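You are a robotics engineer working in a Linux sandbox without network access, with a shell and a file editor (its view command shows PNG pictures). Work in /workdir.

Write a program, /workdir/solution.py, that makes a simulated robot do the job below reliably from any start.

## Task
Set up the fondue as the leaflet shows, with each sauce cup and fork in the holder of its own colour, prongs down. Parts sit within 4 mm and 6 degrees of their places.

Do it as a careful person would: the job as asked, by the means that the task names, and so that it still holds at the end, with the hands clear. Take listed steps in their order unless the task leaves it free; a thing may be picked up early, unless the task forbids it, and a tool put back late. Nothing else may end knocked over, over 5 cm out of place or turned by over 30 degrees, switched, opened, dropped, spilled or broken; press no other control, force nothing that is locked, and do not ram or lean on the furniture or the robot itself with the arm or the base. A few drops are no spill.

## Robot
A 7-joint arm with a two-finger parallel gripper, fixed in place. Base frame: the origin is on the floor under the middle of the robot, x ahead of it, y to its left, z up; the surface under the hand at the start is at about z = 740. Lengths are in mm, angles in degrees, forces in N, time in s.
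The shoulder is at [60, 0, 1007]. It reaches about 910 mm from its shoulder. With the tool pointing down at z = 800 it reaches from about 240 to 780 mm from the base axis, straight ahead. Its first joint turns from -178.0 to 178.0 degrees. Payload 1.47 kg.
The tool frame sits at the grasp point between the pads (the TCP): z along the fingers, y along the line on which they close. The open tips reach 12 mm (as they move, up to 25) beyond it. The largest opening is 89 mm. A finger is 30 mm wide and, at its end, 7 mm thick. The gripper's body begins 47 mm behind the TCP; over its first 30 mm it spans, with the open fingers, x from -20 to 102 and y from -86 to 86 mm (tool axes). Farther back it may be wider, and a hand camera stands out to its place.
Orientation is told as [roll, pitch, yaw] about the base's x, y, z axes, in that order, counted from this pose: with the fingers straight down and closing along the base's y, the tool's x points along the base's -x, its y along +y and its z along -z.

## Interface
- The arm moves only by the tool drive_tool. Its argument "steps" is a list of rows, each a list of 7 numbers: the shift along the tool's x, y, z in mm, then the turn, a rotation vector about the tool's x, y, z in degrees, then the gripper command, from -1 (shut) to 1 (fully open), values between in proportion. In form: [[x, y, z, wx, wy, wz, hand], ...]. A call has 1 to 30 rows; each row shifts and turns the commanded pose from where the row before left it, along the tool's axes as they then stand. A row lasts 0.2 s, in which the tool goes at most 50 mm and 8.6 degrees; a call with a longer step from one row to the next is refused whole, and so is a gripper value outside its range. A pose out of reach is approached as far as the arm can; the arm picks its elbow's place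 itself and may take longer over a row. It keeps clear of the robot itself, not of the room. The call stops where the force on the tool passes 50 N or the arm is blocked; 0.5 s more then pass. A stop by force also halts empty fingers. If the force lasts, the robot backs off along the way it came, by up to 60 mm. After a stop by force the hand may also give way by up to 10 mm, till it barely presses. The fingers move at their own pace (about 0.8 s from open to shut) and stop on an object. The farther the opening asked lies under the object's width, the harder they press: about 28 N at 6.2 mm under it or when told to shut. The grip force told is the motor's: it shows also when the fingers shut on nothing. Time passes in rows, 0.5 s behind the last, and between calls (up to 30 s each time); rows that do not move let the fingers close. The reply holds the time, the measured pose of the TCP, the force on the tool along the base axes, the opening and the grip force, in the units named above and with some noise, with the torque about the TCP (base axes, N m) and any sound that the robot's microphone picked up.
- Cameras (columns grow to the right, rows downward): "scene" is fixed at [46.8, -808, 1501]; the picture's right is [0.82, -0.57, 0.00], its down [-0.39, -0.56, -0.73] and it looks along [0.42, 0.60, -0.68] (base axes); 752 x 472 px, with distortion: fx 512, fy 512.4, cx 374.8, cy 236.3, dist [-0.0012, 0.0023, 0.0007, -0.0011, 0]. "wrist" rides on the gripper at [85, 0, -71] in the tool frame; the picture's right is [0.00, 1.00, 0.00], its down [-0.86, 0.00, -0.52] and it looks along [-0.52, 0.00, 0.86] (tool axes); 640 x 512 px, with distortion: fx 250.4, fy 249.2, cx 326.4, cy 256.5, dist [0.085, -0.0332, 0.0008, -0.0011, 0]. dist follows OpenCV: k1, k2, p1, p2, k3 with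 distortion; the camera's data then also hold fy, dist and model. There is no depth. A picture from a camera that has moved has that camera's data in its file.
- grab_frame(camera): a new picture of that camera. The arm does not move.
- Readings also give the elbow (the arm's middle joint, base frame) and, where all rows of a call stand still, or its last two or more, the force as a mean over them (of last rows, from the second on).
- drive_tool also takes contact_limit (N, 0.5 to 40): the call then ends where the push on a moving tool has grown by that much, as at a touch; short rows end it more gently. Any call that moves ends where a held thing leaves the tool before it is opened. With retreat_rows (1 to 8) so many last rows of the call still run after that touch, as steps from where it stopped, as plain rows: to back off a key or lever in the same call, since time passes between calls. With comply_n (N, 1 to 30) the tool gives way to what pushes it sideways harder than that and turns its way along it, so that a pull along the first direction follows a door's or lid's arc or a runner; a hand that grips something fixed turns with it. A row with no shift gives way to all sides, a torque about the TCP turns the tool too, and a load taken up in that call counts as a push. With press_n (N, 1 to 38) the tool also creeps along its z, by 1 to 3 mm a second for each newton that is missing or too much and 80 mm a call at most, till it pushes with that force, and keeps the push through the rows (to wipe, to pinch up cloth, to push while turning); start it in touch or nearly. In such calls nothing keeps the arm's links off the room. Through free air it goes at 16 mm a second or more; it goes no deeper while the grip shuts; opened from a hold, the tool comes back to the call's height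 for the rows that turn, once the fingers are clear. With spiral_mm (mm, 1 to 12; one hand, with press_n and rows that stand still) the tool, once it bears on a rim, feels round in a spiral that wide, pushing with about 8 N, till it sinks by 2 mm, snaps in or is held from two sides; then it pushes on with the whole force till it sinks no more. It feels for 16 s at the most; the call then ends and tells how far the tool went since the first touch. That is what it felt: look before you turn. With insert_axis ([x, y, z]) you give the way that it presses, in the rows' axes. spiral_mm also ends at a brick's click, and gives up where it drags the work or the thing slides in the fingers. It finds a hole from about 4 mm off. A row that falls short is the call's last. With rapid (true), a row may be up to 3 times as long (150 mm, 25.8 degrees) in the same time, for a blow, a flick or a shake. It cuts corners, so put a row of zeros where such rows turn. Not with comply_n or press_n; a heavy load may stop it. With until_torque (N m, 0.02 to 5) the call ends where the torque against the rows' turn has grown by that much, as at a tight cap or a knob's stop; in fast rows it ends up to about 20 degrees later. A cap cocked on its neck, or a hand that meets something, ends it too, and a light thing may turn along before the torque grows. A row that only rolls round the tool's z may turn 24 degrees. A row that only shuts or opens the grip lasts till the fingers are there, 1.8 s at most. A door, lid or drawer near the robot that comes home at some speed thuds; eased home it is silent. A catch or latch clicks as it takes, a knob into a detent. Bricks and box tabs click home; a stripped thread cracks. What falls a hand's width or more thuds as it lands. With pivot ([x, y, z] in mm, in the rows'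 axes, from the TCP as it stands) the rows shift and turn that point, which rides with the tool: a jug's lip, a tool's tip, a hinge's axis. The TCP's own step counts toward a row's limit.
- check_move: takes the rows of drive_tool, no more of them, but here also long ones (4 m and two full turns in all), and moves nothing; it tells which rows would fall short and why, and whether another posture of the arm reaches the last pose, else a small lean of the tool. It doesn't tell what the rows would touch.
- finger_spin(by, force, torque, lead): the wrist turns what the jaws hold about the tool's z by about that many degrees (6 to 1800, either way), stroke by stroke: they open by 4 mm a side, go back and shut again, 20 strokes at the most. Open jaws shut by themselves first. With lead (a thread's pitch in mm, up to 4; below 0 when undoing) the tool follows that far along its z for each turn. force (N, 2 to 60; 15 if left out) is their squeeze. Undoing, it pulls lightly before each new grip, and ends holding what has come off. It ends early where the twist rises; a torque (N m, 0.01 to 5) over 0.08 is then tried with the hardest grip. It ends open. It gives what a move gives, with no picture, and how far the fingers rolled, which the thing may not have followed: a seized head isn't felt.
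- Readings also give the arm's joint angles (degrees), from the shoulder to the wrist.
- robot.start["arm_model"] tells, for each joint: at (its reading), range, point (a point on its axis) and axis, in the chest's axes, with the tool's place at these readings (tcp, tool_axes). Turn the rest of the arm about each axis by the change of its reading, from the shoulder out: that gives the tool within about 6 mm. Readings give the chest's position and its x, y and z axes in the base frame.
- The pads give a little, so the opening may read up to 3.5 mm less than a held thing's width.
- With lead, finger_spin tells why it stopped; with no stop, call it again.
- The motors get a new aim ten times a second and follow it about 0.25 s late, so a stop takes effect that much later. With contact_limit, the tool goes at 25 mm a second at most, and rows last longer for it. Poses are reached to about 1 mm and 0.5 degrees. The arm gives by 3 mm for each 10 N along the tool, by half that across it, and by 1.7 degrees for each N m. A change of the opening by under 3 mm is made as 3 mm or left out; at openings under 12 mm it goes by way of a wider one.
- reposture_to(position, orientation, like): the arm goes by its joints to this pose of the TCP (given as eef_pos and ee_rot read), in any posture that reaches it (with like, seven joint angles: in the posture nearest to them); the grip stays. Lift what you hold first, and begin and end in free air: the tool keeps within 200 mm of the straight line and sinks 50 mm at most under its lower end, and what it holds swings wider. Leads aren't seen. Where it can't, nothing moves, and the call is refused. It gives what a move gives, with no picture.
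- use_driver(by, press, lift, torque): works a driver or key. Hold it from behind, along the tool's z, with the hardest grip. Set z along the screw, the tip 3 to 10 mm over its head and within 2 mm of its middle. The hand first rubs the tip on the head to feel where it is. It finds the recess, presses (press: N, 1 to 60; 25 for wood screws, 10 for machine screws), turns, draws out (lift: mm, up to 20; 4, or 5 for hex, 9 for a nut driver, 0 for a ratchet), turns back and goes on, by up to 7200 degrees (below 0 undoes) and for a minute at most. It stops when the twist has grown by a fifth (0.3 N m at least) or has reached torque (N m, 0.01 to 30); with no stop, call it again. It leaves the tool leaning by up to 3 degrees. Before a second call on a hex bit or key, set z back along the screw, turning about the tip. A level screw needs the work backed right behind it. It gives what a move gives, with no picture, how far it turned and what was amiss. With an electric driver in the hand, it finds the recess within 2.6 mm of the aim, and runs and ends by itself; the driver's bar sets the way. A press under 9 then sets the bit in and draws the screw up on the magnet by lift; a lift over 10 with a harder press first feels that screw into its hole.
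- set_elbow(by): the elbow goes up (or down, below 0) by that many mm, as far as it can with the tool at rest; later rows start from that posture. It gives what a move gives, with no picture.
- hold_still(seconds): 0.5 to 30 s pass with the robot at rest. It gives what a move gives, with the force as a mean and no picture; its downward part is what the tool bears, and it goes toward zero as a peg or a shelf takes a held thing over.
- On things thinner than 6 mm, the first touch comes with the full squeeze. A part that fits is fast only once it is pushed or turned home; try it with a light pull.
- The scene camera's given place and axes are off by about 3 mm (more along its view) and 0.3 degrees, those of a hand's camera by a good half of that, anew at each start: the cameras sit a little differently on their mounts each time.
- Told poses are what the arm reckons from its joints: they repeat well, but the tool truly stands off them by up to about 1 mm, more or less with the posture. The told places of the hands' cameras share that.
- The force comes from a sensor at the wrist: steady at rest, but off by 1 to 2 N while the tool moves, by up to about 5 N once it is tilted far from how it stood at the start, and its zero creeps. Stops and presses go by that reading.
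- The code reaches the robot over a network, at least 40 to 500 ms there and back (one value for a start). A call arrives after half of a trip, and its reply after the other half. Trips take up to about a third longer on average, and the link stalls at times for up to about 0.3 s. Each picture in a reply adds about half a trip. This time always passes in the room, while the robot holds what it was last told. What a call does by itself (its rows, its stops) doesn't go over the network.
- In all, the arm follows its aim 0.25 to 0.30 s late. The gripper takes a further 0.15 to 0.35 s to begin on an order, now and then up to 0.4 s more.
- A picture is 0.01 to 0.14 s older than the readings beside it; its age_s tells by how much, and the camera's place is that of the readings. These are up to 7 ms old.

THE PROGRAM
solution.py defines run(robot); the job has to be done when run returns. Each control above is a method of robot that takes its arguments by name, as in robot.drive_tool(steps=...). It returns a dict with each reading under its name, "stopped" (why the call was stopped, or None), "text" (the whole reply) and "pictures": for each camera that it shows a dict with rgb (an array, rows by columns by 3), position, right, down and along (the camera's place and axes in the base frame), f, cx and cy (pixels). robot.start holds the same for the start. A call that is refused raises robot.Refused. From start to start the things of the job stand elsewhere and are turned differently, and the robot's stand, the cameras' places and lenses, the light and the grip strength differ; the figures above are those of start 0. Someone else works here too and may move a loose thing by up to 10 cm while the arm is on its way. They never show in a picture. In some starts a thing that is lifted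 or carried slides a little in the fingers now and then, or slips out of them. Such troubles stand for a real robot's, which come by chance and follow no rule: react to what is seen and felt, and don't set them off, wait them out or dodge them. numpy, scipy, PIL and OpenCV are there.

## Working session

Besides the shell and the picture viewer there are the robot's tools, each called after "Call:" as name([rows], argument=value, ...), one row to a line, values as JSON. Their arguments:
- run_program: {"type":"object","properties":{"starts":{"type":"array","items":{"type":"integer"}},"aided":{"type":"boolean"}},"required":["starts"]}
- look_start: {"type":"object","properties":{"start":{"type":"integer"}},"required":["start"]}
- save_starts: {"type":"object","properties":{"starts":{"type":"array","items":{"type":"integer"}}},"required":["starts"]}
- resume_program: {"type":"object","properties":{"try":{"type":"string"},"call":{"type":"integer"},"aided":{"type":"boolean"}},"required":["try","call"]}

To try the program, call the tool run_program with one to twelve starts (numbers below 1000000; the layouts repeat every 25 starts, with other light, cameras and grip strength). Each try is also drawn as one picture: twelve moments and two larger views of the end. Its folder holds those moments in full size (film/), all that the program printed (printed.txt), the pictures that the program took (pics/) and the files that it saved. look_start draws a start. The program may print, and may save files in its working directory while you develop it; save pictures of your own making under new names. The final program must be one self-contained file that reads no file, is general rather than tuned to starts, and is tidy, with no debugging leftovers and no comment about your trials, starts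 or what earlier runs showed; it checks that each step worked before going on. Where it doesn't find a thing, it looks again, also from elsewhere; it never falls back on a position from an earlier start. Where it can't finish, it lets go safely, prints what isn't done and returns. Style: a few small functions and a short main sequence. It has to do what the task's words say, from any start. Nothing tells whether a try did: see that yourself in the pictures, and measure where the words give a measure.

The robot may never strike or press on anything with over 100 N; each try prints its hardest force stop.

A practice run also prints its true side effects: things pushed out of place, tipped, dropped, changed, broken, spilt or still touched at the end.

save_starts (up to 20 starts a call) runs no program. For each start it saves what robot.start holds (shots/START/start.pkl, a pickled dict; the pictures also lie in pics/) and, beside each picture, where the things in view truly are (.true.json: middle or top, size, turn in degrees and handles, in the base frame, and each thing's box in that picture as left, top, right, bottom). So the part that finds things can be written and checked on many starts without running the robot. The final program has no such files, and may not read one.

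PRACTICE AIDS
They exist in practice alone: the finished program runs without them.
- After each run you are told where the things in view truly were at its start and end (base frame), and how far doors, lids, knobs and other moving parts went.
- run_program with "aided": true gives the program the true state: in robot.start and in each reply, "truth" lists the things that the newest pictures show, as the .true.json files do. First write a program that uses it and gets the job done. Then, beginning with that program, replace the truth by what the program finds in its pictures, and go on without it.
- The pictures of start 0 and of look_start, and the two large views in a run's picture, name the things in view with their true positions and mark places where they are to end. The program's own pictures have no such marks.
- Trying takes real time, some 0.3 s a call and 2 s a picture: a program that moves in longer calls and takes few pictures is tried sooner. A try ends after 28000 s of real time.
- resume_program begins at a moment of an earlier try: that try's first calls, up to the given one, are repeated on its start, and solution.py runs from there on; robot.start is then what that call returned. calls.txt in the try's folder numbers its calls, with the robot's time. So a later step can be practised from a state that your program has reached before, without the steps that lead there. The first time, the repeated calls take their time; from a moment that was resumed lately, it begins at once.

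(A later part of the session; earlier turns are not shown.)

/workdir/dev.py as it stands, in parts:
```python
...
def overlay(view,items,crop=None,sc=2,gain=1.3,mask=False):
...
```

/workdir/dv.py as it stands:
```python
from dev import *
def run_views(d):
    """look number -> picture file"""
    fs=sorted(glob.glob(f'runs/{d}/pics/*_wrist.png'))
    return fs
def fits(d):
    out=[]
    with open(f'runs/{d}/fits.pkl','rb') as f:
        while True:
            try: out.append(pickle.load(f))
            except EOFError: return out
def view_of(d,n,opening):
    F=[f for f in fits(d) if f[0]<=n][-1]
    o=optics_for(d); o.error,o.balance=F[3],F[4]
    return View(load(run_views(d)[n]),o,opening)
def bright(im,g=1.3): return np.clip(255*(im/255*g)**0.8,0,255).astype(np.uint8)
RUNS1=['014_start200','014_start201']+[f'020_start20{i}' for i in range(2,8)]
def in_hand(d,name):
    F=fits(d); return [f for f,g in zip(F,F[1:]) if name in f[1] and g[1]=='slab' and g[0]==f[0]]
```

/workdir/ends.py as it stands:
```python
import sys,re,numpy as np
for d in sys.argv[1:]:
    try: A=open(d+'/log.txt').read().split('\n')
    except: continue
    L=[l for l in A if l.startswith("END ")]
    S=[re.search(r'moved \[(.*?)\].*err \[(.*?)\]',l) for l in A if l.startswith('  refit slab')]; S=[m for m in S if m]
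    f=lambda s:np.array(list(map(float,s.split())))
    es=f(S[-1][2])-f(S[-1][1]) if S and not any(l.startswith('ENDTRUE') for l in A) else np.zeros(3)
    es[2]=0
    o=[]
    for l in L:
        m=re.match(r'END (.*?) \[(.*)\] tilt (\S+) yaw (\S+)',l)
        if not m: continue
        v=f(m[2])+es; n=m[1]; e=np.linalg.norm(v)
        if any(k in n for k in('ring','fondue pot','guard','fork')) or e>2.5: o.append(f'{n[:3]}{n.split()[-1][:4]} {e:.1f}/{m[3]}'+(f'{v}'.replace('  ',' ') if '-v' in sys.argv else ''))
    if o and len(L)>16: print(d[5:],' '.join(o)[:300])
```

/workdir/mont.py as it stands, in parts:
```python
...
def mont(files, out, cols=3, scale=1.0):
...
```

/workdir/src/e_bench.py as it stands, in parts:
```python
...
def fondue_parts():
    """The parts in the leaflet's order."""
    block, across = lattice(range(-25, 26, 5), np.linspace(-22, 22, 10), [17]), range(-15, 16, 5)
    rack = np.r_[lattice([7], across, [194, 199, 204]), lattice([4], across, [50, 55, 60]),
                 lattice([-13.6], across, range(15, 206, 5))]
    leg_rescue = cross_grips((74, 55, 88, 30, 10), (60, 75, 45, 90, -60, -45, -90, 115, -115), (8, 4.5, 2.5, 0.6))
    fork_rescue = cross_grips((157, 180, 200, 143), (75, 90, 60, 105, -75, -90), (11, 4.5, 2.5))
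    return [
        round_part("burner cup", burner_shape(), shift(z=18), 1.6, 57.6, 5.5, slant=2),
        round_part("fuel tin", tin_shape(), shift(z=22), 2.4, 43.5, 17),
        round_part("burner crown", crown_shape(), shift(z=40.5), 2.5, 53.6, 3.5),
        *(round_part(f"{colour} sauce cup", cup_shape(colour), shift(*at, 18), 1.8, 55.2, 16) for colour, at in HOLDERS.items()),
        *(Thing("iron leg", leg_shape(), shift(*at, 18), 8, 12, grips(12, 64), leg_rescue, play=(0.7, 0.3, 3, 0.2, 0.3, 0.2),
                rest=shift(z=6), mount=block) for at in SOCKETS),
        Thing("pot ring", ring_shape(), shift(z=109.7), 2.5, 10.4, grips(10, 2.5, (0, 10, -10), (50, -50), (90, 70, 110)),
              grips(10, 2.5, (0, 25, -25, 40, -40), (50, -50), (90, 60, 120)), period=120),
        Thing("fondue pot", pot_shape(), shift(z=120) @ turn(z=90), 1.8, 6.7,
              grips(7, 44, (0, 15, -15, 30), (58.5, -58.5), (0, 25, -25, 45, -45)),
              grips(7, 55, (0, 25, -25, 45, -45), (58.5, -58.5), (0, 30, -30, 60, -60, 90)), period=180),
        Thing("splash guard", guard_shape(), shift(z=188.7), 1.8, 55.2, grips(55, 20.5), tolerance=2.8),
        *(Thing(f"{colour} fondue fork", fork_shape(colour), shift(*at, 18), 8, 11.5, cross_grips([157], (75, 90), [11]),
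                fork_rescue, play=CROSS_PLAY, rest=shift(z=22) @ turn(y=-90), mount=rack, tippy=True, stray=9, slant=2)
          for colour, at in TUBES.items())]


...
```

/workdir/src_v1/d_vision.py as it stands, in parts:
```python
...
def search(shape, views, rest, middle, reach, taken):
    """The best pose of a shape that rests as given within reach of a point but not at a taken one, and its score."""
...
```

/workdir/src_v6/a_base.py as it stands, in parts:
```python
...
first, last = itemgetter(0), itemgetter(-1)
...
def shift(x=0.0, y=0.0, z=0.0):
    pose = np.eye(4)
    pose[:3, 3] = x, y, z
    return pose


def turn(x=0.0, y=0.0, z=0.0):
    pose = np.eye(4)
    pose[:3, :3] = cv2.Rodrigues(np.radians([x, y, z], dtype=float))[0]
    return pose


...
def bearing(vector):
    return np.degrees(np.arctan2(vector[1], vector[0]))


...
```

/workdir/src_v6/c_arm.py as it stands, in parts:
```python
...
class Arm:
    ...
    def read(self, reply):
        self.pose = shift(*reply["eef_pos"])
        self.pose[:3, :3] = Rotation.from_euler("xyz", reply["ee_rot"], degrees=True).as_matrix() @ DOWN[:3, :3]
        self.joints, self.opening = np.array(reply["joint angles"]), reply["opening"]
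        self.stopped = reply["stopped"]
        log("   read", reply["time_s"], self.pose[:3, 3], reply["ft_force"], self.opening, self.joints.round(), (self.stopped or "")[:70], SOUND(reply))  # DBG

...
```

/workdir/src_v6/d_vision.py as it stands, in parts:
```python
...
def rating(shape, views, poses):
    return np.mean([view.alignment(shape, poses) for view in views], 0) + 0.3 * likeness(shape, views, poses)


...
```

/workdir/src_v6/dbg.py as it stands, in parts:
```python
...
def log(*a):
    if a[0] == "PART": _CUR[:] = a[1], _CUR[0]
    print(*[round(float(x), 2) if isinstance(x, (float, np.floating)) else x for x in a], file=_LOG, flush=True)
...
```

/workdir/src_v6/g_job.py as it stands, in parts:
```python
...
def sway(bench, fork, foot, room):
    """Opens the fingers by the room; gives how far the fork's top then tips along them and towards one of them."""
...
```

```bash
cd /workdir; python3 ends.py runs/065_*; ./story.sh 065 170; echo; grep -h "  wall" runs/065_*/log.txt | awk '{print $2, ($3<0?-$3:$3), $4}' | sort -k2 -n | awk '{c[$1]++; a[NR]=$2; if ($3>m) m=$3} END {for (k in c) print k, c[k]; print "travel min/med/max", a[1], a[int(NR/2)], a[NR], "max opening", m}'; for d in runs/065_* runs/058_*; do grep -c "  sway" $d/log.txt; done | tr '\n' ' '; grep -B12 "fingers met" runs/065_start619/log.txt | grep -E "refit|plan|read" | cut -c1-190
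```

```text
065_start613 potring 0.7/0 fonpot 1.7/0 splguar 1.2/0 blufork 4.3/2 yelfork 0.6/0
065_start615 potring 0.7/0 fonpot 1.7/0 splguar 1.2/0 blufork 1.1/1 yelfork 0.9/0
065_start616 potring 0.8/0 fonpot 1.4/0 splguar 1.6/0 blufork 1.0/0 yelfork 0.9/0
065_start617 potring 1.1/0 fonpot 1.7/0 splguar 1.6/0 blufork 1.1/0 yelfork 4.0/2
065_start618 potring 0.9/0 fonpot 1.7/0 splguar 1.6/0 blufork 1.7/0 yelfork 0.5/0
065_start619 iroleg 2.9/2 potring 2.7/0 fonpot 2.2/0 splguar 2.3/0 blufork 1.4/0 yelfork 0.7/0

== runs/065_start613
...
yel cup: p1[0] f3 f6 f4 f5 f1 C1/0....
iro leg: p1[0] !iron leg is not in fingers
iro leg: S170(0.56 e12 t0/0) p1[0] f-1 C1/0....
blu fork: p4[0] f-1 C4/1..
gre fork: p4[1] f71 f71 f71 f71 f71 f71 f71 f71 f71 f71 f71 f1 C
ins insp: C0/0 C2/0 C0/0 C1/0 C1/0 C5/3 doubt C0/1 C C
blu fork: S170(0.30 e4 t0/3) S80(0.29 e1 t3/3) p5[0] f-1 C4/2 doubt
blu fork: S170(0.39 e1 t2/2)
ins insp: C0/0 C2/0 C0/0 C1/0 C1/0 C4/2 C0/1 C C doubt
gre fork: S170(0.35) p5[0] f69 f-1 C
ins insp: C0/0 C2/0 C0/0 C1/0 C1/0 C4/2 C0/0 C C
== runs/065_start615

bur cup: p1[1] f2 f2 f3 f4 f1 C1/0....
red cup: p0[0] f2 f5 f3 f5 f0 C2/0..
iro leg: p1[1] f20 f1 C1/0..
fon pot: p1[0] p0[0] f-1 C1/0.....
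ins insp: C1/0 C1/0 C2/0 C0/0 C1/0 C1/1 C0/0 C C
== runs/065_start616
.........
iro leg: p1[0] f18 f-3 C0/0.......
ins insp: C2/0 C2/0 C1/0 C0/0 C1/0 C2/0 C0/0 C C
== runs/065_start617
......
gre cup: p0[0] !d pose is now measured one
gre cup: S170(0.46 e8 t177/8) p35[8] ! green sauce cup LAY
gre cup: S170(0.71 e1 t0/0) p0[0] f0 C1/0..........
ins insp: C1/0 C1/0 C1/0 C1/0 C2/0 C1/0 C3/2 C C
== runs/065_start618
...
yel cup: p0[0] p0[0] f0 C2/0.
red cup: p0[0] S170(0.60 e1 t0/0) p0[0] f0 C0/0.......
blu fork: p4[0] f0 !due fork is not in fingers
blu fork: S170(0.39 e1 t4/4) p5[0] f1 C1/0...
ins insp: C1/0 C0/0 C0/0 C1/0 C1/0 C1/0 C0/0 C C
== runs/065_start619
.....
red cup: p0[0] f2 f1 C1/0
gre cup: p0[0] f2 f2 C0/0...
pot ring: p0[0] ! something beside pot ring
pot ring: S170(0.63 e1 t0/0) p0[0] f0 C1/0......
ins insp: C1/0 C1/0 C1/0 C0/0 C3/0 doubt C1/0 C1/0 C C
spl guar: S170(0.63 e0 t0/0) p0[0] C1/0
ins insp: C1/0 C1/0 C1/0 C0/0 C1/0 C1/0 C1/0 C C
True 54
travel min/med/max 0.52 2.59 6.38 max opening 12.0
14 26 17 11 33 19 17 21 19 13 14 13 10 23 15 12   plan pot ring 0.09 [0]
   read 384.8 [388.5 217.1 995.5] [0.1, -0.5, 0.4] 32.8 [ 17. -31.  15. 147.  11.  44.  -4.]  
   read 387.7 [434.5 313.5 801.9] [-0.2, -0.5, 0.5] 32.8 [ 21.  19.  19. 124. -10.  39.  -5.]  
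  refit pot ring 0.34 moved [-1.  -0.2 -0.3] [0.  0.  0.1] err [-0.1 -0.4 -0.3] tilt 0.0/0
   read 389.1 [434.8 312.8 802.8] [0.2, -0.6, 0.1] 32.8 [ 21.  19.  19. 124. -10.  38.  -6.]  
   read 391.1 [435.1 313.4 780.4] [0.4, -0.4, 0.5] 32.8 [ 22.  22.  18. 124. -11.  36.  -4.] stopped in row 7: the force on the tool changed by as much as was aske 
```

```bash
cd /workdir && f() { awk -v p="PART $2" '$0==p{on=1;next} /^PART/{on=0} on' runs/065_start$1/log.txt | grep -E "refit $3|feel|wall|sway|confirm|spot" | sed -E 's/ +/ /g; s/ fondue fork//; s/moved \[.*\] \[.*\] err/err/' | cut -c1-110 | paste -sd' ' | sed 's/ refit/\nrefit/g'; grep -E "confirm $3|END $3" runs/065_start$1/log.txt | grep fork | cut -c1-110; }; f 617 "yellow fondue fork" yellow; echo; f 613 "blue fondue fork" blue; python3 - <<'EOF'
import glob,re,numpy as np
for pat in ('runs/05[678]_*','runs/065_*'):
    T=[]
    for d in glob.glob(pat):
        for blk in open(d+'/log.txt').read().split('\nPART ')[1:]:
            if blk.split('\n')[0].endswith('fork'):
                s=re.findall(r'  sway (\S+) (\S+) (\S+)',blk)
                if s: T.append((len(s),abs(float(s[0][0])),abs(float(s[0][1]))))
    T=np.array(T); print(pat,len(T),'mean sways, first along, first aside',T.mean(0).round(2),np.median(T,0))
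EOF
```

```text
refit yellow 0.37 err [0.5 0.7 0.6] tilt 90.0/90 
refit yellow 0.31 err [ 0.6 -0.5 0.3] tilt 89.6/90 
refit yellow 0.26 err [ 0.6 -0.7 1.5] tilt 0.2/0  feel yellow 0 True 1.29  wall True -2.15 11.5  wall True 2.61 11.5 
refit yellow 0.25 err [-0.2 -1.1 1.8] tilt 0.6/2  sway -1.87 -1.22 5.5 
refit yellow 0.28 err [-0.1 -1.1 1.7] tilt 0.6/2  sway -1.98 -1.21 18 
refit yellow 0.32 err [ 0.2 -1.9 1.8] tilt 2.0/2  confirm yellow [-0.8 -2.7 1.9] 1.97 TRUE [-0.2 2.9 -0. ] tilt 2 yaw 58
  confirm yellow fondue fork [-0.8 -2.7  1.9] 1.97 TRUE [-0.2  2.9 -0. ] tilt 2 yaw 58
  confirm yellow fondue fork [ 1.1 -1.3  0.2] 1.6 TRUE [ 0.3  2.7 -0. ] tilt 2 yaw 57
END yellow fondue fork [-0.8  3.9 -0. ] tilt 2 yaw 57


refit blue 0.44 err [-1.2 -1.6 -0.1] tilt 90.0/90 
refit blue 0.21 err [-0.8 -1.8 -0.9] tilt 90.1/90 
refit blue 0.21 err [-0.2 1.7 -1.9] tilt 0.0/0  feel blue 0 True -0.79  wall True -2.8 11.5  wall True 3.6 11.5 
refit blue 0.17 err [-0.5 1.6 -0.9] tilt 0.7/1  sway -2.91 1.19 5.5 
refit blue 0.24 err [-0.5 1.8 -0.8] tilt 0.6/1  sway -2.58 1.17 18 
refit blue 0.34 err [-1.4 2.8 -0.2] tilt 1.6/1  confirm blue [-1.7 1.5 -0.1] 1.63 TRUE [-0.3 -4.5 -0. ] tilt 1 yaw -76  spot blue 3 170 [0.08, 0.16, 0.3, 0.04, 0.09, 0.03, 0.28] err [-3.8 -1.4 -0. ] tilt 0.0/3  spot blue 3 80 [0.08, 0.14, 0.28, 0.04, 0.07, 0.08, 0.29] err [ 0.5 1.3 -0.4] tilt 3.3/3 
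refit blue 0.29 err [ 0.2 2.8 -0.3] tilt 3.3/3 
refit blue 0.16 err [ 0.5 2.4 -2.2] tilt 3.0/3 
refit blue 0.21 err [-0.1 1.9 -2. ] tilt 0.5/1  feel blue 0 True -0.97  wall True -1.91 12.0  wall True 4.6 12.0 
refit blue 0.18 err [ 0. 2.3 -1.1] tilt 3.1/3  sway 10.73 -2.49 5.5 
refit blue 0.21 err [ 0.1 2.8 -1. ] tilt 1.4/2  sway -2.27 -2.39 5.5 
refit blue 0.26 err [ 0. 2.7 -1.1] tilt 1.5/2  sway -2.4 -2.34 18 
refit blue 0.33 err [-1.5 3.2 -1.5] tilt 2.3/2  confirm blue [-2.3 2.3 -1.5] 2.32 TRUE [ 1.7 -4.5 -0. ] tilt 2 yaw -57  spot blue 3 170 [0.09, 0.2, 0.37, 0.05, 0.07, 0.06, 0.39] err [ 0.2 1. -0.5] tilt 1.8/2
  confirm blue fondue fork [-1.7  1.5 -0.1] 1.63 TRUE [-0.3 -4.5 -0. ] tilt 1 yaw -76
  confirm blue fondue fork [ 0.5 -0.2 -0.1] 2.94 TRUE [-5.4 -3.5 -0. ] tilt 3 yaw -77
  confirm blue fondue fork [-2.3  2.3 -1.5] 2.32 TRUE [ 1.7 -4.5 -0. ] tilt 2 yaw -57
  confirm blue fondue fork [-1.1 -1.  -0.2] 1.53 TRUE [ 1.7 -4.5 -0. ] tilt 2 yaw -57
  confirm blue fondue fork [-1.1 -0.8 -0.4] 1.69 TRUE [ 1.6 -4.5 -0. ] tilt 2 yaw -57
END blue fondue fork [ 1.7 -3.9 -0. ] tilt 2 yaw -57
runs/05[678]_* 126 mean sways, first along, first aside [4.6  4.31 1.79] [4.    2.525 2.025]
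runs/065_* 27 mean sways, first along, first aside [4.44 3.43 1.93] [3.   1.94 2.08]
```

```bash
cd /workdir && cat > t35.py <<'EOF'
import glob,re,sys,numpy as np
np.set_printoptions(precision=1,suppress=True,linewidth=200)
rows=[];allf=[]
for d in sorted(sum((glob.glob(p) for p in sys.argv[1:]),[])):
    L=open(d+'/log.txt').read(); last={}
    for blk in L.split('\nPART ')[1:]:
        n=blk.split('\n')[0]
        s=re.findall(r'  sway (\S+) (\S+) (\S+)',blk)
        if s: last[n]=s; allf.append([float(s[-1][0]),float(s[-1][1]),len(s)])
    for n,s in last.items():
        m=re.search(rf'END {n} \[(.*?)\] tilt (\d+)',L)
        if m:
            e=np.array(m[1].split(),float)[:2]; a=np.radians(15 if 'blue' in n else -100)
            rows.append((np.hypot(*e),e@[np.cos(a),np.sin(a)],int(m[2]),float(s[-1][0]),float(s[-1][1]),len(s),d[5:8]+d[-3:]+n[:3]))
rows.sort(reverse=True)
print('true off, radial, tilt | last sway along, aside, count')
for r in rows[:14]: print(np.array(r[:6]),r[6])
A=np.array([r[:6] for r in rows]); F=np.array(allf)
g=A[A[:,0]<2]; print(len(g),'good: |along| pct',np.percentile(abs(g[:,3]),[50,75,90,100]),'|aside|',np.percentile(abs(g[:,4]),[50,75,90,100]),'hyp',np.percentile(np.hypot(g[:,3],g[:,4]),[50,75,90,100]))
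print(len(F),'all: hyp',np.percentile(np.hypot(F[:,0],F[:,1]),[50,75,90,100]),'count',np.percentile(F[:,2],[50,75,90,100]))
EOF
python3 t35.py 'runs/05[678]_*' 'runs/061_*' 'runs/065_*'
```

```text
true off, radial, tilt | last sway along, aside, count
[ 4.3  0.6  2.  -2.4 -2.3  3. ] 065613blu
[ 4.  -3.7  2.  -2.  -1.2  2. ] 065617yel
[ 3.7 -3.5  2.  -0.7 -1.3  3. ] 061613yel
[ 3.3 -2.8  2.   0.1 -0.8  6. ] 056500yel
[ 3.  -2.5  1.  -2.2 -1.3  3. ] 058522yel
[ 3.   0.6  1.  -3.1 -1.7  2. ] 058538blu
[ 2.8 -1.3  2.  -1.6  0.   2. ] 056508blu
[ 2.4 -0.2  0.  -2.7 -0.9  4. ] 058523yel
[ 2.2  0.3  0.   0.8 -1.1  2. ] 057515yel
[ 2.1  0.8  1.  -1.2 -1.2  8. ] 057514blu
[ 2.1 -2.   0.   0.2  0.8 15. ] 057513red
[ 2.1 -1.9  0.   1.8  0.4  2. ] 056500blu
[ 1.7 -1.7  1.  -0.8 -0.4  5. ] 056504yel
[ 1.7  1.1  0.   2.2  1.4 12. ] 058524yel
63 good: |along| pct [1.3 2.1 2.6 3.6] |aside| [0.5 0.8 1.1 2.2] hyp [1.5 2.3 2.7 3.6]
157 all: hyp [1.6 2.4 3.3 8.2] count [ 3.  6.  8. 23.]
```

```bash
cd /workdir
cat > t36.py <<'EOF'
from dv import *
import re
parts={p.name:p for p in fondue_parts()}
ims=[]
for d,name in (('065_start617','yellow fondue fork'),('061_start613','yellow fondue fork'),('065_start615','yellow fondue fork')):
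    F=[f for f in fits(d)]; L=open(f'runs/{d}/log.txt').read(); part=parts[name]
    blk=[b for b in L.split('\nPART ')[1:] if b.startswith(name)][0]
    looks=[int(x) for x in re.findall(r'  look (\d+)',blk)]
    hold=int(re.findall(r'  look (\d+)',blk[:blk.rfind('  feel')])[-1]); lastn=looks[-2]
    print(d,hold,lastn,[l[:150] for l in blk[blk.rfind('  feel'):].split('\n') if l.startswith(('  feel','  stand'))][-3:])
    print('\n'.join(l[:75] for l in blk[blk.rfind('  feel')-400:].split('\n') if l.startswith('   read'))[:1000]) if d.endswith('617') else 0
    for n,op in ((hold,11.5),(lastn,29.5)):
        p=[f for f in F if f[0]==n and f[1]==name][-1][2]; v=view_of(d,n,op)
        ims.append(overlay(v,[(part.shape,p)],sc=2)[280:960,520:780])
    seat=[f for f in F if f[1]=='slab'][-1][2]@part.seat
    fr=shift(*p[:3,3])@turn(z=bearing(v.tool[:3,2]))
    for z in (-2,-1,0,1):
        print('  z',z,np.array([max(rating(part.shape,[v],np.array([fr@shift(z=z)@turn(x=b)@turn(y=a) for b in np.arange(-1,1.01,.1)]))) for a in np.arange(-1,3.1,.5)]))
mont(ims,'v/a.png',6,1)
EOF
python3 t36.py
```

```text
065_start617 102 104 ["  stand 727.5 ('fon', 351.0, 364.0, 0) ('spl', 351.0, 364.0, 0) ('blu', 408.0, 474.0, 1) ('yel', 426.0, 267.0, 2)", "  stand 731.4 ('fon', 351.0, 364.0, 0) ('spl', 351.0, 364.0, 0) ('blu', 408.0, 474.0, 1) ('yel', 426.0, 267.0, 2)", "  stand 734.2 ('fon', 351.0, 364.0, 0) ('spl', 351.0, 364.0, 0) ('blu', 408.0, 474.0, 1) ('yel', 426.0, 267.0, 2)"]
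   read 710.3 [ 428.3  247.  1013.3] [-1.7, -2.1, -1.1] 11.5 [  38.   -8.  
   read 717.4 [427.5 248.  923.1] [-1.7, -2.1, -0.7] 11.5 [  37.    8.  -34
   read 718.3 [427.6 247.9 927.2] [-1.7, -2.2, -1.2] 11.5 [  37.    7.  -34
   read 719.9 [425.4 246.9 927.4] [-0.5, -2.4, -1.3] 11.5 [  37.    6.  -34
   read 720.8 [427.6 248.8 926.9] [-1.5, -3.5, -1.2] 11.5 [  37.    7.  -33
   read 722.4 [430.1 248.2 926.4] [-2.3, -3.2, -0.9] 11.5 [  37.    8.  -33
   read 723.7 [427.8 248.4 923.7] [-1.8, -2.5, -1.0] 11.5 [  37.    8.  -33
   read 725.4 [427.7 248.5 923.7] [-1.6, -2.0, -0.8] 16.3 [  37.    8.  -33
   read 727.5 [427.7 248.5 923.7] [-1.7, -2.0, -0.7] 16.3 [  37.    8.  -33
   read 729.2 [427.7 248.5 923.7] [-1.6, -2.1, -0.8] 29.5 [  37.    8.  -33
   read 731.4 [427.7 248.5 923.7] [-1.7, -2.0, -0.7] 29.5 [  37.    8.  -33
   read 732.6 [427.7 248.5 923.7] [-1.7, -2.1, -0.6] 29.5 [  37.    8.  -33
   read 734.2 [ 427.  249. 1020.] [-1.4, -1.9, -0.3] 29.5 [  36.   -9.  -31
  z -2 [0.39 0.43 0.46 0.51 0.56 0.54 0.48 0.47 0.47]
  z -1 [0.41 0.43 0.47 0.54 0.56 0.5  0.47 0.48 0.48]
  z 0 [0.41 0.44 0.51 0.56 0.52 0.49 0.48 0.48 0.45]
  z 1 [0.41 0.47 0.54 0.53 0.49 0.49 0.49 0.46 0.42]
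061_start613 98 101 ["  stand 642.8 ('fon', 480.0, -50.0, 0) ('spl', 480.0, -50.0, 0) ('blu', 601.0, -17.0, 0) ('yel', 460.0, -171.0, 2)", "  stand 646.3 ('fon', 480.0, -50.0, 0) ('spl', 480.0, -50.0, 0) ('blu', 601.0, -17.0, 0) ('yel', 460.0, -171.0, 2)", "  stand 648.8 ('fon', 480.0, -50.0, 0) ('spl', 480.0, -50.0, 0) ('blu', 601.0, -17.0, 0) ('yel', 460.0, -171.0, 2)"]
  z -2 [0.37 0.38 0.4  0.43 0.46 0.43 0.38 0.37 0.38]
  z -1 [0.38 0.38 0.42 0.45 0.46 0.4  0.38 0.39 0.39]
  z 0 [0.37 0.4  0.44 0.47 0.42 0.39 0.4  0.4  0.37]
  z 1 [0.38 0.42 0.46 0.43 0.4  0.4  0.41 0.38 0.36]
065_start615 104 108 ["  stand 756.7 ('fon', 485.0, -93.0, 0) ('spl', 486.0, -93.0, 0) ('blu', 608.0, -60.0, 1) ('yel', 464.0, -217.0, 0)", "  stand 760.5 ('fon', 485.0, -93.0, 0) ('spl', 486.0, -93.0, 0) ('blu', 608.0, -60.0, 1) ('yel', 464.0, -217.0, 0)", "  stand 763.2 ('fon', 485.0, -93.0, 0) ('spl', 486.0, -93.0, 0) ('blu', 608.0, -60.0, 1) ('yel', 464.0, -217.0, 0)"]
  z -2 [0.44 0.46 0.53 0.56 0.48 0.44 0.42 0.43 0.42]
  z -1 [0.44 0.5  0.57 0.51 0.46 0.44 0.44 0.43 0.41]
  z 0 [0.46 0.55 0.55 0.48 0.44 0.45 0.44 0.42 0.41]
  z 1 [0.51 0.56 0.49 0.46 0.44 0.45 0.43 0.42 0.4 ]
```

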